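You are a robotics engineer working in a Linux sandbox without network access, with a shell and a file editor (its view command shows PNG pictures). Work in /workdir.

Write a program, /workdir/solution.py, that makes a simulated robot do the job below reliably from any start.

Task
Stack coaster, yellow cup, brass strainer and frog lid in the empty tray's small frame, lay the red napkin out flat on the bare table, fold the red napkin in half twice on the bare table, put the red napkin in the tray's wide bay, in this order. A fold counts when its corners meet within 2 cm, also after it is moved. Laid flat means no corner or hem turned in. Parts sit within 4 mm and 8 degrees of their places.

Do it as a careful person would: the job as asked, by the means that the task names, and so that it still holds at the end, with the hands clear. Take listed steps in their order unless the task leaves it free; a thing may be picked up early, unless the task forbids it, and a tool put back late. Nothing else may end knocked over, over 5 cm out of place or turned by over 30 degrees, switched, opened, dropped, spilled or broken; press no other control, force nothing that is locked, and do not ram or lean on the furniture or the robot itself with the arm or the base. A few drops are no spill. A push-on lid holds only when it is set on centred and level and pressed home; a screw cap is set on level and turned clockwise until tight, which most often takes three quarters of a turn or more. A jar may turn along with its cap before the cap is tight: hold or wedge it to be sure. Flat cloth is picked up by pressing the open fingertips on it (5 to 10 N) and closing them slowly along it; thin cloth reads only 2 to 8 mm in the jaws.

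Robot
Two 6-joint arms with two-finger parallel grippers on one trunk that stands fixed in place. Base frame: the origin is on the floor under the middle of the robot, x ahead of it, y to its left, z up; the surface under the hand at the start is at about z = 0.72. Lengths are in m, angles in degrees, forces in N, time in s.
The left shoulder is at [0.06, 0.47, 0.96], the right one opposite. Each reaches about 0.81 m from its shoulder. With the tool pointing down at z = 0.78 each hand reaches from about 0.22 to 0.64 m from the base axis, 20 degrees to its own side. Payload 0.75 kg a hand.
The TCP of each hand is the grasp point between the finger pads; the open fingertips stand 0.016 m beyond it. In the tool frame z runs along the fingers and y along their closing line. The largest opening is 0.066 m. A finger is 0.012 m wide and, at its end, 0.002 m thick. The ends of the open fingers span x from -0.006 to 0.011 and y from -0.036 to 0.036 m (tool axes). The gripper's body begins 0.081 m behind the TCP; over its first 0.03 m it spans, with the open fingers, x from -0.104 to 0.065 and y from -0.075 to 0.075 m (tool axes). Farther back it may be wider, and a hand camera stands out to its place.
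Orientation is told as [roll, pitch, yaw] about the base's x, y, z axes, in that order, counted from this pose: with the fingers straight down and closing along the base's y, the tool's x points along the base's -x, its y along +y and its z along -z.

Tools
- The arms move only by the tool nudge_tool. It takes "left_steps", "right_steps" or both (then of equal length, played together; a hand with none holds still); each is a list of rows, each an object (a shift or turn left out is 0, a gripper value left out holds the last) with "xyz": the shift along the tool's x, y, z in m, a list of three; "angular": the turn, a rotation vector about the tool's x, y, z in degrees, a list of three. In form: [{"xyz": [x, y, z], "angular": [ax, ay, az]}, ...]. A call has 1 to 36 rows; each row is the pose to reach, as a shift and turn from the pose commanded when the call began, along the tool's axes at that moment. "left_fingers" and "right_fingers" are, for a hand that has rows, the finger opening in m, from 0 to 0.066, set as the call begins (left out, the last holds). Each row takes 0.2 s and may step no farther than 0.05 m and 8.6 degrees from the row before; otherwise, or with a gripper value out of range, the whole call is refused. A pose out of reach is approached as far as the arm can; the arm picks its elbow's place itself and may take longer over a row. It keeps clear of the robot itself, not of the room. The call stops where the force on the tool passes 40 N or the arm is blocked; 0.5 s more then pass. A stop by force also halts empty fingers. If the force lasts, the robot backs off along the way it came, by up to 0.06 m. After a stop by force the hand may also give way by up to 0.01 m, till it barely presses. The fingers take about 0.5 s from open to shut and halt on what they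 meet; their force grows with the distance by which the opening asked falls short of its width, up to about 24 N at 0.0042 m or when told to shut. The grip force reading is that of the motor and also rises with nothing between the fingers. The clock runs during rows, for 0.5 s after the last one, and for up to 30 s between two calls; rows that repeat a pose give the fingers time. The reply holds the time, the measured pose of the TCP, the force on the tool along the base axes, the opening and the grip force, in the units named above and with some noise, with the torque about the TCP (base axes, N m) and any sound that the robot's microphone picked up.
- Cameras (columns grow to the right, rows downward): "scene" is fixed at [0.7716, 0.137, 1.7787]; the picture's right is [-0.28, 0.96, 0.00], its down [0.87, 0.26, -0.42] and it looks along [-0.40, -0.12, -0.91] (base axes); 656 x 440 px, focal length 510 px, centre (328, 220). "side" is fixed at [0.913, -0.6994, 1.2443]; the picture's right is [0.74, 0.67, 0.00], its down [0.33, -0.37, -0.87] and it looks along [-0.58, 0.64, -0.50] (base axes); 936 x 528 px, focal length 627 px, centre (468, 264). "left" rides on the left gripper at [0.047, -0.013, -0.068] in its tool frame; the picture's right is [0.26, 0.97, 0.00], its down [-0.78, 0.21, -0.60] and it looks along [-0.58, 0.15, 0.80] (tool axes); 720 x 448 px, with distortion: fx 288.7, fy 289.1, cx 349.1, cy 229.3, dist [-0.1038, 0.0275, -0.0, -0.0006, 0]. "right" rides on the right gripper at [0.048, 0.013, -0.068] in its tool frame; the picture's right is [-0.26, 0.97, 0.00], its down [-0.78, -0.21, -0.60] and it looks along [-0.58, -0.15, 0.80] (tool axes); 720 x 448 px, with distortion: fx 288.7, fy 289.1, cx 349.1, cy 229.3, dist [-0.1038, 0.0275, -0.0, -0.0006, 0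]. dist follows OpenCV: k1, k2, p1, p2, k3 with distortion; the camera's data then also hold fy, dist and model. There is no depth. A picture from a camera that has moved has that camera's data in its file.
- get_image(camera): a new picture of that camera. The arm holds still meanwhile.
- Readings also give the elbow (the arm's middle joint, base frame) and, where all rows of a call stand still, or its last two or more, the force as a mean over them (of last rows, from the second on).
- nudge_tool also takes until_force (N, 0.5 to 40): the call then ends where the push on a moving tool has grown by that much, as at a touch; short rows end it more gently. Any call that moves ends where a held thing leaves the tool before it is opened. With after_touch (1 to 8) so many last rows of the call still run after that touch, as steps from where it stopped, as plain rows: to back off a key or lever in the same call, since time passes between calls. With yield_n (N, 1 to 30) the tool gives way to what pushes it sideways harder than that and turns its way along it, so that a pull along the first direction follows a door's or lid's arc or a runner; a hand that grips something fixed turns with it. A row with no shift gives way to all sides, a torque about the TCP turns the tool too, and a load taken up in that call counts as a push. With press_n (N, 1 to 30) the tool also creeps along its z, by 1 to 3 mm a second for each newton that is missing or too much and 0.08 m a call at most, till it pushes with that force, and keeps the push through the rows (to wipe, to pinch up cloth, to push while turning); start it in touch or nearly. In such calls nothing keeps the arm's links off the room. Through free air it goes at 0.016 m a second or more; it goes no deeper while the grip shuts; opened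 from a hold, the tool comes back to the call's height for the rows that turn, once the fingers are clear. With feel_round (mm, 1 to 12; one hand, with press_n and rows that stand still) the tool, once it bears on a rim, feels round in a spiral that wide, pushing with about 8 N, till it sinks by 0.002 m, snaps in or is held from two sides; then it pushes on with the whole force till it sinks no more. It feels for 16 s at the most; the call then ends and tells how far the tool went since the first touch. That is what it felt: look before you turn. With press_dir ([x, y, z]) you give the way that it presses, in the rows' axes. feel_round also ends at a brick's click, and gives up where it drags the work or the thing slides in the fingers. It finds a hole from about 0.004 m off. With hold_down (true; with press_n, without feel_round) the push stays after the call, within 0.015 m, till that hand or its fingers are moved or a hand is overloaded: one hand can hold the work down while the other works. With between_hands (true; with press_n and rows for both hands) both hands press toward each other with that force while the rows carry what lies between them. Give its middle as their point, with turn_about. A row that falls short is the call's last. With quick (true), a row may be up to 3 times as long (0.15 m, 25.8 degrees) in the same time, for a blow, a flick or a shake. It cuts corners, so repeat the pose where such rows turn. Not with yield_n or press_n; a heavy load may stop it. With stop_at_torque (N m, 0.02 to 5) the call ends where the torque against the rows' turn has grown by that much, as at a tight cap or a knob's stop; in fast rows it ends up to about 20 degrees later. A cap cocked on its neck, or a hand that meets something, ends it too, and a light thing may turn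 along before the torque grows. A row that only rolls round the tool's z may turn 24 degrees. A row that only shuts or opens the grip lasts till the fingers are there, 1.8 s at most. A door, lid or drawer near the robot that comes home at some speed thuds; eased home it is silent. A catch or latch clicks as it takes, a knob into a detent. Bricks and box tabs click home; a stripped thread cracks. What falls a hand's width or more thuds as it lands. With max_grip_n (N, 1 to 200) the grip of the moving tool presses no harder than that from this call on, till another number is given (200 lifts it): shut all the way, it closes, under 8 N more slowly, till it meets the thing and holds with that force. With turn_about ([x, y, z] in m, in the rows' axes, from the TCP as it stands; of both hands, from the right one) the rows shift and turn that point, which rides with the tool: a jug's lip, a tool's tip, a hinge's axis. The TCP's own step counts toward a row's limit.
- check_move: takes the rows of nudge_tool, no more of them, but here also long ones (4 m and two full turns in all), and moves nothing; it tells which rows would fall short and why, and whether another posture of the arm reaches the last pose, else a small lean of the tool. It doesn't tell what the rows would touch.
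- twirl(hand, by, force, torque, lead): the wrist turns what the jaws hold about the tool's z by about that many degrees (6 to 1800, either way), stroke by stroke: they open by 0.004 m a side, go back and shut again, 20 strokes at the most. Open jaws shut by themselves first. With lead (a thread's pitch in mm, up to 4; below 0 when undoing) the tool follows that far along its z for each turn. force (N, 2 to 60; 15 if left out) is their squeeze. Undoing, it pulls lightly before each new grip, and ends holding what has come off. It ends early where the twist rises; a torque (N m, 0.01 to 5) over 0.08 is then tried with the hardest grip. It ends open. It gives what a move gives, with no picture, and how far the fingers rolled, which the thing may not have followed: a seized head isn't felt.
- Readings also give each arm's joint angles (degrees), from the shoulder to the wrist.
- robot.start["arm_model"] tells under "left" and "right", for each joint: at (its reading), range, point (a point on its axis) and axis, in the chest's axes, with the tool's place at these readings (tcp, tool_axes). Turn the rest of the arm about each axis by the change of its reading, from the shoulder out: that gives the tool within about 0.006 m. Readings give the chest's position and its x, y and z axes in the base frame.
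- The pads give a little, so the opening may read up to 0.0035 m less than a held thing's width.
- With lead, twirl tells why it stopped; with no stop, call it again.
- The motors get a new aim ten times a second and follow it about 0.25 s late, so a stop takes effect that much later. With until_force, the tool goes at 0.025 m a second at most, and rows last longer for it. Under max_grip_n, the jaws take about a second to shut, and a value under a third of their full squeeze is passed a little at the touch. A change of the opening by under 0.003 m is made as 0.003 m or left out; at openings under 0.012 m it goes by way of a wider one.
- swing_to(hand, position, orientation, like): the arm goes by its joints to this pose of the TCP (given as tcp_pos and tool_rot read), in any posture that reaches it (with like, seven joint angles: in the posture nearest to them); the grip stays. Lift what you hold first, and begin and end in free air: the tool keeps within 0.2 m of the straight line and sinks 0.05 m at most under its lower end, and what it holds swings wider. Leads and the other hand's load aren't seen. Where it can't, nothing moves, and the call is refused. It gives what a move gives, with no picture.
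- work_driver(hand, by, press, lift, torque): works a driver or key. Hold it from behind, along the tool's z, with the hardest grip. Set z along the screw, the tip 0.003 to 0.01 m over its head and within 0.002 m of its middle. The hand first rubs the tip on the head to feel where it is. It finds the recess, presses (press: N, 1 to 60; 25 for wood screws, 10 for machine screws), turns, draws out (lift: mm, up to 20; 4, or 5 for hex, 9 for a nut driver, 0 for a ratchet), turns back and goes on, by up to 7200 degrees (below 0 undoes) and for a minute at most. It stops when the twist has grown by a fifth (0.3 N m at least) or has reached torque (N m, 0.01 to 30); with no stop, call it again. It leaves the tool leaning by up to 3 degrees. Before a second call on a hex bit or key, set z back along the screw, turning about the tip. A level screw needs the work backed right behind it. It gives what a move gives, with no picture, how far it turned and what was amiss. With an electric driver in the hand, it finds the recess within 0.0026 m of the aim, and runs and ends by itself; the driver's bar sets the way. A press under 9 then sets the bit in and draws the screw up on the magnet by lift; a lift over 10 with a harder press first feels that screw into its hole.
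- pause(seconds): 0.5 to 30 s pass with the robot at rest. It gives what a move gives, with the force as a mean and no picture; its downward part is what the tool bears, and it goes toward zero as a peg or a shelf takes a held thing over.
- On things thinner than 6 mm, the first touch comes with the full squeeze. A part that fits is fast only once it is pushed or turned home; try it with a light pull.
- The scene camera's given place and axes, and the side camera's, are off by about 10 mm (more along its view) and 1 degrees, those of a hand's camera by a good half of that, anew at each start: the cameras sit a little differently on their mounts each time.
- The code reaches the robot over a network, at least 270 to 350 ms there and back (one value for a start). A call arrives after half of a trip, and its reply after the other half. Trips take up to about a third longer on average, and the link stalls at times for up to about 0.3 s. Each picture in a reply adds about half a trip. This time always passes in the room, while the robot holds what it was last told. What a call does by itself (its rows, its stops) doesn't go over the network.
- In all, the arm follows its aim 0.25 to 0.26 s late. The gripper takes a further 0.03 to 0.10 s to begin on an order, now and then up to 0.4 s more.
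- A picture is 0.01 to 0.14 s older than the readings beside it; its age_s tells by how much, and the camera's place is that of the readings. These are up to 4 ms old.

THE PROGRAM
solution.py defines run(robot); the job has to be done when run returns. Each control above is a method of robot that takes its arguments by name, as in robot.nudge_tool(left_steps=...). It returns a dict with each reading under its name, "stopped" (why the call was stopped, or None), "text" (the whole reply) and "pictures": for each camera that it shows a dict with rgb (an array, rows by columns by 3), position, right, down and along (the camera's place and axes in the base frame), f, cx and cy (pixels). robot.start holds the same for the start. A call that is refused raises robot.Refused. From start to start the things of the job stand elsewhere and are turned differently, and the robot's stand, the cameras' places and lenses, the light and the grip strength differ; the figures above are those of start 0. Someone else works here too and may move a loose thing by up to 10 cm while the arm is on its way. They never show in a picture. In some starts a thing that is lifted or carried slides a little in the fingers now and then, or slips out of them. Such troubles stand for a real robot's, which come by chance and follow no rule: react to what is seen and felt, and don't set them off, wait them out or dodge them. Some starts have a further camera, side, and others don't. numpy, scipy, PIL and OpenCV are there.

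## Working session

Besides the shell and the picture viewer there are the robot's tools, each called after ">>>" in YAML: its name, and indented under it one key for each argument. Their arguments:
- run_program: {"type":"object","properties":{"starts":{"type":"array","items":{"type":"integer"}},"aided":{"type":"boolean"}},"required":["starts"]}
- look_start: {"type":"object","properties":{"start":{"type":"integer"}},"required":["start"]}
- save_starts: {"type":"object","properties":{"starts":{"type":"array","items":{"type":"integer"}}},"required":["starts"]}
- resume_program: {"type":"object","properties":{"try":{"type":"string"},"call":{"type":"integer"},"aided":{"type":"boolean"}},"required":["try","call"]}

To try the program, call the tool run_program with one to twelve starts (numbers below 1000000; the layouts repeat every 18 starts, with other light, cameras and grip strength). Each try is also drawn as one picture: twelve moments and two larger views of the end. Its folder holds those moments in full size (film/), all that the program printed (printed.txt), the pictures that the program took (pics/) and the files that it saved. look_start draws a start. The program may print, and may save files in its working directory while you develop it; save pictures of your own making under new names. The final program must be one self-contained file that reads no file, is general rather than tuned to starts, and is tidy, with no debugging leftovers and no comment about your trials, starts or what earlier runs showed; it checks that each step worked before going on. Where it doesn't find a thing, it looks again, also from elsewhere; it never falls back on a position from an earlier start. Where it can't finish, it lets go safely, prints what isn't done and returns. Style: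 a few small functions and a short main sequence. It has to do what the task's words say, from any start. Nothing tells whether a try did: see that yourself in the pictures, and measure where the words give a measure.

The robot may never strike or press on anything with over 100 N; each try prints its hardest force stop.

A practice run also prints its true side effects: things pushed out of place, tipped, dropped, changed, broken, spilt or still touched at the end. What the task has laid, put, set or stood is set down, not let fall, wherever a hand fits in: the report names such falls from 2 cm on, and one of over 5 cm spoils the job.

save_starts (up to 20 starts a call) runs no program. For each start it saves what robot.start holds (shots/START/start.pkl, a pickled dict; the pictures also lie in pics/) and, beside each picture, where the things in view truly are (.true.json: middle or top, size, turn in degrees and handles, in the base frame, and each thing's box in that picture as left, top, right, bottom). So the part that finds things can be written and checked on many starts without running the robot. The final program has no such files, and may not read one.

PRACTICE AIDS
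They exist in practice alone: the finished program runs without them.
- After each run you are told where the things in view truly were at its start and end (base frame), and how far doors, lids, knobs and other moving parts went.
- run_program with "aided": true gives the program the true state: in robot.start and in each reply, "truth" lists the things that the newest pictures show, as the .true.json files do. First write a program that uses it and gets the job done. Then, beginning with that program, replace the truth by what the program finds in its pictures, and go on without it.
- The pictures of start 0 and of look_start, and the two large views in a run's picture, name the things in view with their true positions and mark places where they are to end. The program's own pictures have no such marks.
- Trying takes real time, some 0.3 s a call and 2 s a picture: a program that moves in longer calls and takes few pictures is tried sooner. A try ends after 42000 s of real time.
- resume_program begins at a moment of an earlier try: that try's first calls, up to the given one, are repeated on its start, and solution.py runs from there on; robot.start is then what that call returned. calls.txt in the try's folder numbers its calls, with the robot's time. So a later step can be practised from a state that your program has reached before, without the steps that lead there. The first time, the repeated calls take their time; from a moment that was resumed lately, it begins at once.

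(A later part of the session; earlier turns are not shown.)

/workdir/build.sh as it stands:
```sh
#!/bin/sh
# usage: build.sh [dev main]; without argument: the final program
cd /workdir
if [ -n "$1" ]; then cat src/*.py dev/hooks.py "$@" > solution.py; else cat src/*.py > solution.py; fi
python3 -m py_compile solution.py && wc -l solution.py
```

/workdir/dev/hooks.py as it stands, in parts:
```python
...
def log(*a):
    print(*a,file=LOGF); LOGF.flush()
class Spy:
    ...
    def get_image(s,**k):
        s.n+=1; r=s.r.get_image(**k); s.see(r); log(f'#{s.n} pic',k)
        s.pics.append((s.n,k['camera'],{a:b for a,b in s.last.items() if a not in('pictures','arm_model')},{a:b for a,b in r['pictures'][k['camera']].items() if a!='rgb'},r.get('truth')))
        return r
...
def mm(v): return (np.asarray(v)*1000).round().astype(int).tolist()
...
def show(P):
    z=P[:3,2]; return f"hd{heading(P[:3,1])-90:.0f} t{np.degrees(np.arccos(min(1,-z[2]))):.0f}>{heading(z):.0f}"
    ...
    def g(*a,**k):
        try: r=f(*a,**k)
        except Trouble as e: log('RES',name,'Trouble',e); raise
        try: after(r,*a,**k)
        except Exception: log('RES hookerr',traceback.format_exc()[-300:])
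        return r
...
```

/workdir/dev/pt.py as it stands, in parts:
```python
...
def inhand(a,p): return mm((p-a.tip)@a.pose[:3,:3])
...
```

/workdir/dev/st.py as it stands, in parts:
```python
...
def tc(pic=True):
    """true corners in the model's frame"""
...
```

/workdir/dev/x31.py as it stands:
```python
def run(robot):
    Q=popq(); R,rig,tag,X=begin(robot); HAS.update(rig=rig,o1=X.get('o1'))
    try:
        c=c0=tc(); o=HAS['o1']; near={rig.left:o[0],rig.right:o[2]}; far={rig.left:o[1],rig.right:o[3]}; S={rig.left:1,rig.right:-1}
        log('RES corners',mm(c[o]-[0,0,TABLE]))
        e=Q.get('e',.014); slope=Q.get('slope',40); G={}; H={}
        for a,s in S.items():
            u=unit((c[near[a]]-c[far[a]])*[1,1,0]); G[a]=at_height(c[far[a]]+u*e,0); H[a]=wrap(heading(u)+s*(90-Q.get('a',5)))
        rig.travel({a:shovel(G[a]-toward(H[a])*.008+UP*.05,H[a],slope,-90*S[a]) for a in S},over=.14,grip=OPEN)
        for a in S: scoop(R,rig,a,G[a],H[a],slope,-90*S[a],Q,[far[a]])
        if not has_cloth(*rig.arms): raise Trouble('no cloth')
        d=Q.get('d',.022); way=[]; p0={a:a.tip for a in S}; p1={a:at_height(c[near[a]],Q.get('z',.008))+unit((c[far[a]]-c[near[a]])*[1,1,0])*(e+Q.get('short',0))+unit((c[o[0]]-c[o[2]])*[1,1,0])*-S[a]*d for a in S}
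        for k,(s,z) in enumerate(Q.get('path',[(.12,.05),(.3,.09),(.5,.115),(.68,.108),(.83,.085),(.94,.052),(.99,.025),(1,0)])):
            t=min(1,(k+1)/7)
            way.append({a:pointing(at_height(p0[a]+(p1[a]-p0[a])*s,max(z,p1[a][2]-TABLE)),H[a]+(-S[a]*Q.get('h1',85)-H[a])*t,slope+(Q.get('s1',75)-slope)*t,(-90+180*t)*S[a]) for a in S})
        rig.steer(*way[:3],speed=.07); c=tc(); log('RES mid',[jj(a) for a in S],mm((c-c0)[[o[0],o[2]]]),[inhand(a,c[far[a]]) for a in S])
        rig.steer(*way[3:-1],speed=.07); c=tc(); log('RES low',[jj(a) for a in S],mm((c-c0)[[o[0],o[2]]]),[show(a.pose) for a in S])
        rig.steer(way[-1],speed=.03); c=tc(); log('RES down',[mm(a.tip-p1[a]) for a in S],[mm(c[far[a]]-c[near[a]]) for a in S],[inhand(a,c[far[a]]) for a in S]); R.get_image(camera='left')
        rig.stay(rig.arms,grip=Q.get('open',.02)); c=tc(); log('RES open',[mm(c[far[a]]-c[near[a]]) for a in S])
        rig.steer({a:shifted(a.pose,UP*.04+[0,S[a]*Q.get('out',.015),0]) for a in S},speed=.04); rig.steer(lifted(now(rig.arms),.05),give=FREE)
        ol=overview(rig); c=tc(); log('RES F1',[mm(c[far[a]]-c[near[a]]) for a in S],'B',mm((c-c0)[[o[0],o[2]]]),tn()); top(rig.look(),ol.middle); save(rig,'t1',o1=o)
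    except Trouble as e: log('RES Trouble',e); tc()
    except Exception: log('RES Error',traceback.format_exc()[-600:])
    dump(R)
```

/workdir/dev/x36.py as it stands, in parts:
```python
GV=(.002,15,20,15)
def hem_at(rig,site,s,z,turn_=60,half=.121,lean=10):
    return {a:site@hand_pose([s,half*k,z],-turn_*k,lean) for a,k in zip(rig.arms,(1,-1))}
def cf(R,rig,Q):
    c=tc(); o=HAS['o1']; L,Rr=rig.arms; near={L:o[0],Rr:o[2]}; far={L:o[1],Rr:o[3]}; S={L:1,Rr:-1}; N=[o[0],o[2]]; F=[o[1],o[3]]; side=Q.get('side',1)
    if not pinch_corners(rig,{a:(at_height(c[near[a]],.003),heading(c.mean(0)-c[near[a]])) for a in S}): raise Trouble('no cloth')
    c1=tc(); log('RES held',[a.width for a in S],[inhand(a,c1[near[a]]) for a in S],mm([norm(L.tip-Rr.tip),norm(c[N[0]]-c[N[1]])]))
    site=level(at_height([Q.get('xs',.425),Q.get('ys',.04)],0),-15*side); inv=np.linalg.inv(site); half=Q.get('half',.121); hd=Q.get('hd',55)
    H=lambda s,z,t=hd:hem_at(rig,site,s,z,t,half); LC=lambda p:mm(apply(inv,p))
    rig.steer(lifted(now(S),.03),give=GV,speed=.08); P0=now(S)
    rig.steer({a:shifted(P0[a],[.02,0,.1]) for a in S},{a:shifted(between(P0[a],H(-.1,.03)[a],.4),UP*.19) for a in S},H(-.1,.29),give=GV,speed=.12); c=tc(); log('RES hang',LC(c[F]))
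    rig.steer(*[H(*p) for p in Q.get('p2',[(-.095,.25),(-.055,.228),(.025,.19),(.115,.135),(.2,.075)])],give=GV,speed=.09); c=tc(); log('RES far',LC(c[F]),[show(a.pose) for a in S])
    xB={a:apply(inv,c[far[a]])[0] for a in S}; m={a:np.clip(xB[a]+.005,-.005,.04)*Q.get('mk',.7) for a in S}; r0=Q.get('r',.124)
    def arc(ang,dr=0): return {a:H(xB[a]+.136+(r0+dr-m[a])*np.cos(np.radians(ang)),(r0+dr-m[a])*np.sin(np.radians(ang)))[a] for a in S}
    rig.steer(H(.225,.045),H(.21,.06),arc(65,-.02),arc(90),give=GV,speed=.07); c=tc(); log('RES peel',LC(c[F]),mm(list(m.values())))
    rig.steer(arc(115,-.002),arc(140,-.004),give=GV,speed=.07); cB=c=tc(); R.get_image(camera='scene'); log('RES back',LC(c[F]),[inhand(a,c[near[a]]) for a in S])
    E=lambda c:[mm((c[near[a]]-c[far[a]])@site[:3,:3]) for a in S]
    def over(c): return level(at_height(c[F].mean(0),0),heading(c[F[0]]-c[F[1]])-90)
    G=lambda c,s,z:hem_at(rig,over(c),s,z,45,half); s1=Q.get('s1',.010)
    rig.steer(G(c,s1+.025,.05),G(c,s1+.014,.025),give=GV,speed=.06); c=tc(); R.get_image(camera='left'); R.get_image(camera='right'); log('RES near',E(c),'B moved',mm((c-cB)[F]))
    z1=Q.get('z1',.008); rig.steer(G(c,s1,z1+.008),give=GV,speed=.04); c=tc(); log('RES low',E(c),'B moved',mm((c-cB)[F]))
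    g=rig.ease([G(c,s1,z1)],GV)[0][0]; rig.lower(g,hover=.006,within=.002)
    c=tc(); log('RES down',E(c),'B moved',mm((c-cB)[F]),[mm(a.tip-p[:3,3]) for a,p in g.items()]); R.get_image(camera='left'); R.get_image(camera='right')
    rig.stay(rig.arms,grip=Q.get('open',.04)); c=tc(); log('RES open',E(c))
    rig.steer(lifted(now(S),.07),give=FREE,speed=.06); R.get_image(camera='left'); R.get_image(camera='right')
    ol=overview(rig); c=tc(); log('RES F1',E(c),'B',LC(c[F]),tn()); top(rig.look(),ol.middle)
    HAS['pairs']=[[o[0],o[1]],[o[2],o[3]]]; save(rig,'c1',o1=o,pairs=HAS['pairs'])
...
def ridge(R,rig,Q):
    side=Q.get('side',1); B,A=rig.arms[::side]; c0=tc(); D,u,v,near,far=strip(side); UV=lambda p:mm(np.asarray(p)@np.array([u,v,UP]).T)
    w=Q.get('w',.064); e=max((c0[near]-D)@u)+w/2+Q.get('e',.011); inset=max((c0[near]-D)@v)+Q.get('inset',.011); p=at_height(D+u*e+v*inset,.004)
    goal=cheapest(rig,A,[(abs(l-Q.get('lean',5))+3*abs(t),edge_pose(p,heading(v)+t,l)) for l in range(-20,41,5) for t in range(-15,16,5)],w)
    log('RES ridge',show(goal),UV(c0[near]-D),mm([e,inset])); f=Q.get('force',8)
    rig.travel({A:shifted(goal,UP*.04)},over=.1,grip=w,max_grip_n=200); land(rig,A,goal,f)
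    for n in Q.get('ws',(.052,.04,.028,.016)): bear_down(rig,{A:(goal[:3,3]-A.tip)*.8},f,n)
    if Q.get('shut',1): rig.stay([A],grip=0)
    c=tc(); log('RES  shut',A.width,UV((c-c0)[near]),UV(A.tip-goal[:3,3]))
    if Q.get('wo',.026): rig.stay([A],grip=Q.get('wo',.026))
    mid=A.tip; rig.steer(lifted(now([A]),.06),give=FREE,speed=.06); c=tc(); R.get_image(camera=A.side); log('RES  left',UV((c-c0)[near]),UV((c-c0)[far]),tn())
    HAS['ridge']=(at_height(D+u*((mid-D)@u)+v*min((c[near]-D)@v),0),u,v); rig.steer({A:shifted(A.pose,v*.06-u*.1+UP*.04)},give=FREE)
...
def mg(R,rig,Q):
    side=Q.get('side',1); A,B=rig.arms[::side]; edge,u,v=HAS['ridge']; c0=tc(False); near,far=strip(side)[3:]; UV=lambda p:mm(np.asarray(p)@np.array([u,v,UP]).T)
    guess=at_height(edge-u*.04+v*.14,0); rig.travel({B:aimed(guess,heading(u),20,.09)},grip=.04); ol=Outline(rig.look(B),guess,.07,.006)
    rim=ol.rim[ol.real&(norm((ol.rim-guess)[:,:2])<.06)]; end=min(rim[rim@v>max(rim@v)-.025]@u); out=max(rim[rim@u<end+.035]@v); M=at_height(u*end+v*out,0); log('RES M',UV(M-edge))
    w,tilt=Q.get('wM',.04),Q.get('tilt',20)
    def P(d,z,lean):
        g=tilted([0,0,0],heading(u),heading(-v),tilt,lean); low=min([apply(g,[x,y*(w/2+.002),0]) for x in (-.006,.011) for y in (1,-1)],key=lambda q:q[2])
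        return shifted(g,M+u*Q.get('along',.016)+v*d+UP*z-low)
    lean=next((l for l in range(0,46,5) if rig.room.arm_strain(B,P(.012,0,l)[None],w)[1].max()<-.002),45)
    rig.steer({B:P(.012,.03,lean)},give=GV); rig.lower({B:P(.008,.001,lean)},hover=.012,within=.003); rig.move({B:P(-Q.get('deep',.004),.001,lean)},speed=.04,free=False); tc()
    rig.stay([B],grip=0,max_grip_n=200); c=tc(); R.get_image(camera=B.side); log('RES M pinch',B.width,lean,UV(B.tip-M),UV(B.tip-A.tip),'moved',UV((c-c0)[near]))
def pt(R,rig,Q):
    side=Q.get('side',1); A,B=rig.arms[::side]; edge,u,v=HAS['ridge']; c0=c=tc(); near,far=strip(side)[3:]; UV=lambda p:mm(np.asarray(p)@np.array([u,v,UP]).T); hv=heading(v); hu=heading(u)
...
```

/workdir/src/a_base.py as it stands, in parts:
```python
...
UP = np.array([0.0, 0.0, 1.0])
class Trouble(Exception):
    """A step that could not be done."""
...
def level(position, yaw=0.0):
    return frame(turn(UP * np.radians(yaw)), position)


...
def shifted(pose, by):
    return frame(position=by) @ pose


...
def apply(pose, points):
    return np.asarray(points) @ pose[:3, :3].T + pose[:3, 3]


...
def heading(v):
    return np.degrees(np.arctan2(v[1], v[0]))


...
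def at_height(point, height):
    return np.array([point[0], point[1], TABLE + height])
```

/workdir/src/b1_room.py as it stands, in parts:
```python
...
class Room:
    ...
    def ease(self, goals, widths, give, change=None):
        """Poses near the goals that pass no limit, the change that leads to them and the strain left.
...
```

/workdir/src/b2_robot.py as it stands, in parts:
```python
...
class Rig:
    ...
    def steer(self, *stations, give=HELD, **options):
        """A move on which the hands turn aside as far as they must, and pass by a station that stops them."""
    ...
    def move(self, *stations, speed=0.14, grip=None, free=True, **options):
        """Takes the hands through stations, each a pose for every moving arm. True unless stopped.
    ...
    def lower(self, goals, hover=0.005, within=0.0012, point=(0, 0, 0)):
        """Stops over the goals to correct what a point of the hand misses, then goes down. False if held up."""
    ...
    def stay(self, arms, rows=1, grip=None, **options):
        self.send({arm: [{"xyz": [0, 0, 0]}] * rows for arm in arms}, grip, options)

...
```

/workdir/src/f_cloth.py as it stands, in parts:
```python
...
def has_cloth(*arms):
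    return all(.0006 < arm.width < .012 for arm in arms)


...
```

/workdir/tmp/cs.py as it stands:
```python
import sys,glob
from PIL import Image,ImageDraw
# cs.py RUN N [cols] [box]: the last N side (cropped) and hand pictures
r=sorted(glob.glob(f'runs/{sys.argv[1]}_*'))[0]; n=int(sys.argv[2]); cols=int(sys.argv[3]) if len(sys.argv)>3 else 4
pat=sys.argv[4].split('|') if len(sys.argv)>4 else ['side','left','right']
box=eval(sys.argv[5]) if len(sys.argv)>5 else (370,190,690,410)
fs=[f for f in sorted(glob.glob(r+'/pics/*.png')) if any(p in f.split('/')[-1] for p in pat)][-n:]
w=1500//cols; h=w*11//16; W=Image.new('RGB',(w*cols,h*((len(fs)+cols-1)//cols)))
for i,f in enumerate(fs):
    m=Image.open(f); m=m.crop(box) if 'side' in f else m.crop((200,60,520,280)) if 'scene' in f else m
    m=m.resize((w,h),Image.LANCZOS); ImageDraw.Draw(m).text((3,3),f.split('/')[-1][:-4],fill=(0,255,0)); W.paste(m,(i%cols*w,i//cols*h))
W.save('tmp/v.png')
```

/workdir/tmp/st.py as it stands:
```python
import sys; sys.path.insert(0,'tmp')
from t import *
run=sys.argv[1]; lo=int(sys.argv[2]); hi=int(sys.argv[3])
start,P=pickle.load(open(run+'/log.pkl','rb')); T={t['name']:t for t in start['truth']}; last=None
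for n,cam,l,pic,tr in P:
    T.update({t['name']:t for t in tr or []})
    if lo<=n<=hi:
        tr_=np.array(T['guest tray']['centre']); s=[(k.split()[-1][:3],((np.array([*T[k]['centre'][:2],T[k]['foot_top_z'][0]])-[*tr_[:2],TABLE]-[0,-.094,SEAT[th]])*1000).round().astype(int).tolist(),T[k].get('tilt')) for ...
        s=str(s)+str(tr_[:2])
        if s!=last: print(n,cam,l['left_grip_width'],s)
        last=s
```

>>> resume_program:
  try: "runs/167_start77"
  call: 193
  aided: true

```text
start 77: the program ran to its end; ended at 532 s after 119 calls; force stops 0; side effects: none; picture: runs/183_start77/film.png
truly, at the start (base frame, m): wooden coaster middle [0.535, 0.364, 0.728], turned 6.0 degrees; yellow guest cup middle [0.655, 0.22, 0.745], turned 102.0 degrees; brass strainer middle [0.438, 0.171, 0.736], turned 28.0 degrees; frog lid middle [0.332, 0.219, 0.737], turned -62.0 degrees; red napkin middle [0.416, -0.261, 0.738], its own corners [[0.35, -0.178, 0.749], [0.328, -0.314, 0.748], [0.483, -0.345, 0.725], [0.498, -0.195, 0.73]], 31% lying open; bare table top [0.493, 0.14, 0.72], turned -90.0 degrees; tray's wide bay top [0.385, 0.464, 0.726], turned -90.0 degrees; guest tray middle [0.385, 0.42, 0.728], turned -90.0 degrees; bamboo dish middle [0.419, -0.262, 0.731], turned -97.0 degrees; spare wooden slat middle [0.692, 0.485, 0.886], turned -90.0 degrees; white tea cup middle [0.702, 0.558, 0.872], turned 145.0 degrees; purple-banded tea cup middle [0.665, 0.635, 0.876], turned 171.0 degrees; white-rimmed tasting cup middle [0.795, 0.253, 0.754], turned -160.0 degrees
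truly, at the end (base frame, m): wooden coaster middle [0.385, 0.326, 0.734], turned 90.0 degrees; yellow guest cup middle [0.386, 0.325, 0.765], turned 50.0 degrees; brass strainer middle [0.385, 0.324, 0.784], turned 41.0 degrees; frog lid middle [0.385, 0.323, 0.811], turned -25.0 degrees; red napkin middle [0.437, -0.002, 0.729], its own corners [[0.417, 0.142, 0.721], [0.348, -0.003, 0.721], [0.379, 0.038, 0.75], [0.417, -0.12, 0.721]], 35% lying open; bare table top [0.493, 0.14, 0.72], turned -90.0 degrees; tray's wide bay top [0.385, 0.464, 0.726], turned -90.0 degrees; bamboo dish middle [0.419, -0.262, 0.731], turned -97.0 degrees; guest tray middle [0.385, 0.42, 0.728], turned -90.0 degrees
truly, parts that move: tea scale tare button slides from 0 (shut) to 2 (open) mm: -0 at the start, -0 to -0 on the way, -0 at the end
```

```bash
cd /workdir && grep ^RES runs/183_start77/dev.txt; python3 tmp/cs.py 183 30 6 side "(400,140,760,420)"
```

```text
RES Q dict(do='cf ridge sc mg pt')
RES held [0.002, 0.002] [[19, 1, -3], [22, 4, -5]] [235, 270]
RES hang [[-102, 126, 38], [-73, -143, 64]]
RES far [[0, 124, 1], [27, -146, 1]] ['hd-64 t36>-49', 'hd40 t16>40']
RES peel [[1, 126, 1], [34, -144, 1]] [3, 22]
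RES back [[-14, 125, 1], [42, -141, 1]] [[18, -1, -1], [22, 3, -6]]
RES near [[16, 1, 27], [6, 3, 30]] B moved [[-4, 1, 0], [2, 1, 0]]
RES low [[9, 4, 11], [-11, -1, 17]] B moved [[-17, 0, 0], [3, 2, 0]]
RES down [[7, 3, 8], [-12, -1, 9]] B moved [[-29, -1, 0], [7, 1, 0]] [[-1, 0, 2], [1, 0, 0]]
RES open [[5, -4, 1], [-11, -2, 6]]
RES F1 [[5, -4, 1], [-6, -4, 9]] B [[-41, 116, 1], [48, -138, 1]] (0.48, 0.738)
RES state c1 236
RES ridge hd3 t5>3 [[-1, -4, 10], [1, 4, 1]] [44, 15]
RES  shut 0.0032 [[32, 5, -7], [15, 1, 0]] [3, 0, -1]
RES  left [[15, -7, -8], [-3, -4, 0]] [[-10, -4, 0], [-8, -3, 0]] (0.48, 0.74)
RES heading 3 -7 [419, -60, 720]
RES scoop [-3, -12, 10] [-4, -6, 5] ([-2, 14, 3], [[-1, 2, 0], [1, 0, 0]]) ([-2, 27, 3], [[-4, 7, -1], [0, 3, 0]])
RES   w 0.0094 tip [-5, 41, 25] moved [[-10, 15, 12], [5, 9, 1]] in [[-42, -20, -10], [-43, -27, 1]] [-68, 50, 15]
RES M [-73, 142, 0]
RES M pinch 0.0 45 [28, -18, 41] [-40, 82, 18] moved [[1, 0, -2], [0, 0, -1]]
RES ear [41, 24]
RES up [[-138, -74, -1], [-4, 6, 0]] [[-8, -37, -15], [106, -70, 45]] [0.0088, 0.0] [-183, 57, 132]
RES turn 0 [[-137, -73, 0], [-4, 6, 0]] [[-147, 28, 134], [-193, 23, -1]] ['hd15 t48>3', 'hd-7 t20>44']
RES turn 1 [[-139, -75, -1], [-4, 6, 0]] [[-76, 45, 91], [-192, 24, 0]] ['hd64 t41>12', 'hd-67 t29>53']
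RES turn 2 [[-139, -75, -1], [-4, 6, 0]] [[-41, 46, 59], [-192, 24, 0]] ['hd75 t40>31', 'hd-95 t39>63']
RES turn 3 [[-138, -76, -1], [-4, 6, 0]] [[-34, 47, 51], [-191, 24, 0]] ['hd73 t43>35', 'hd-89 t38>61']
RES  STRAIN 4.7 ['hd-89 t42>65']
RES M open [[-71, -38, 1], [71, 38, 1], [-34, 47, 52], [-191, 24, 1]]
RES open [[-71, -38, 1], [71, 38, 1], [-30, 49, 50], [-191, 24, 1]]
RES out [[-71, -38, 1], [71, 38, 1], [-31, -5, 30], [-191, 24, 1]]
RES F2 [[-71, -38, 1], [71, 38, 1], [-31, -5, 30], [-191, 24, 1]] 262 (0.35, 0.754)
RES state c2 312
```

View /workdir/tmp/v.png

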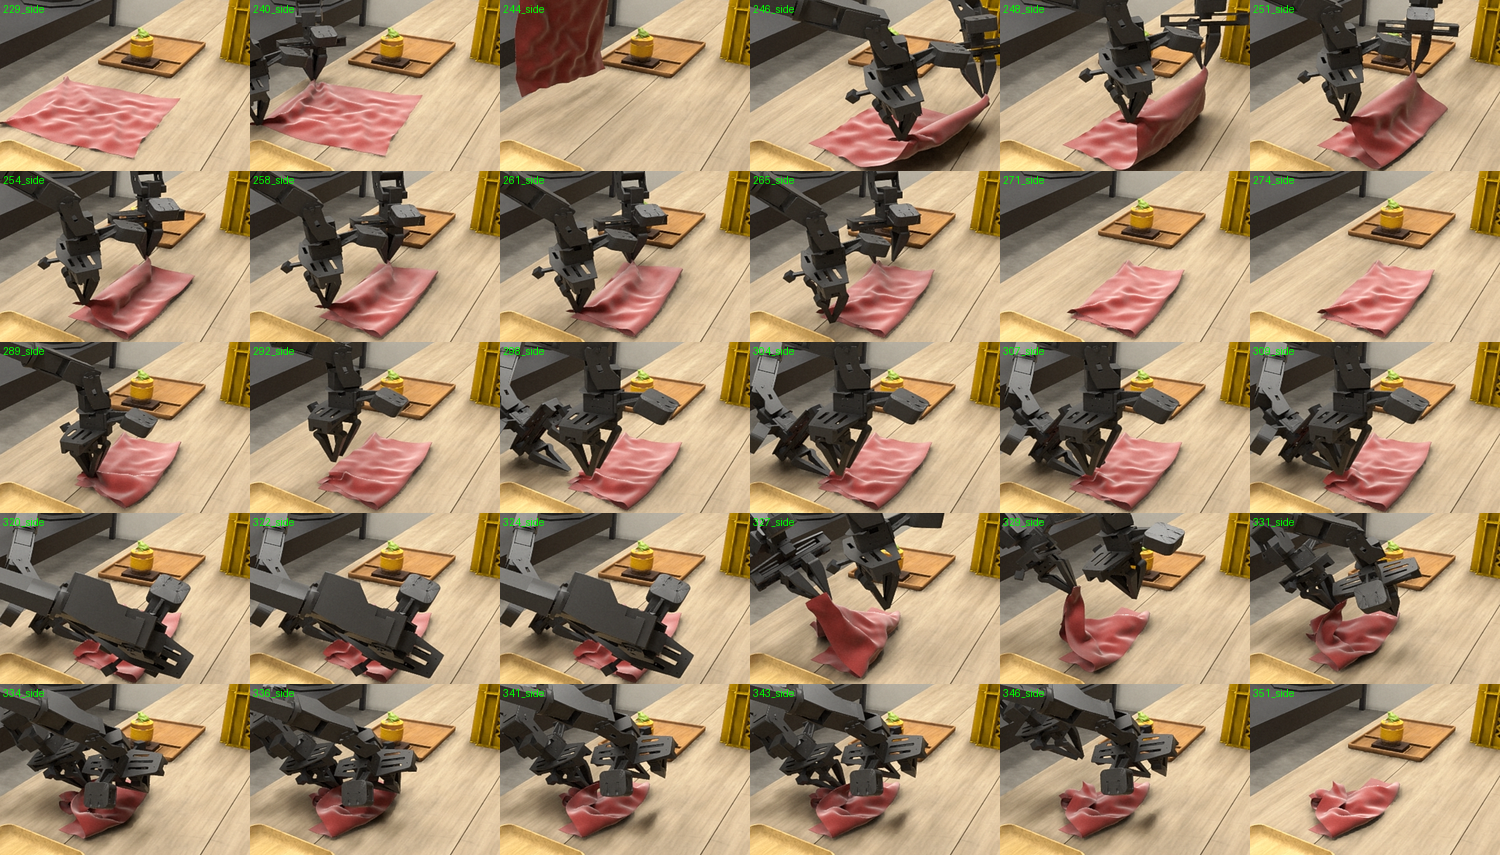

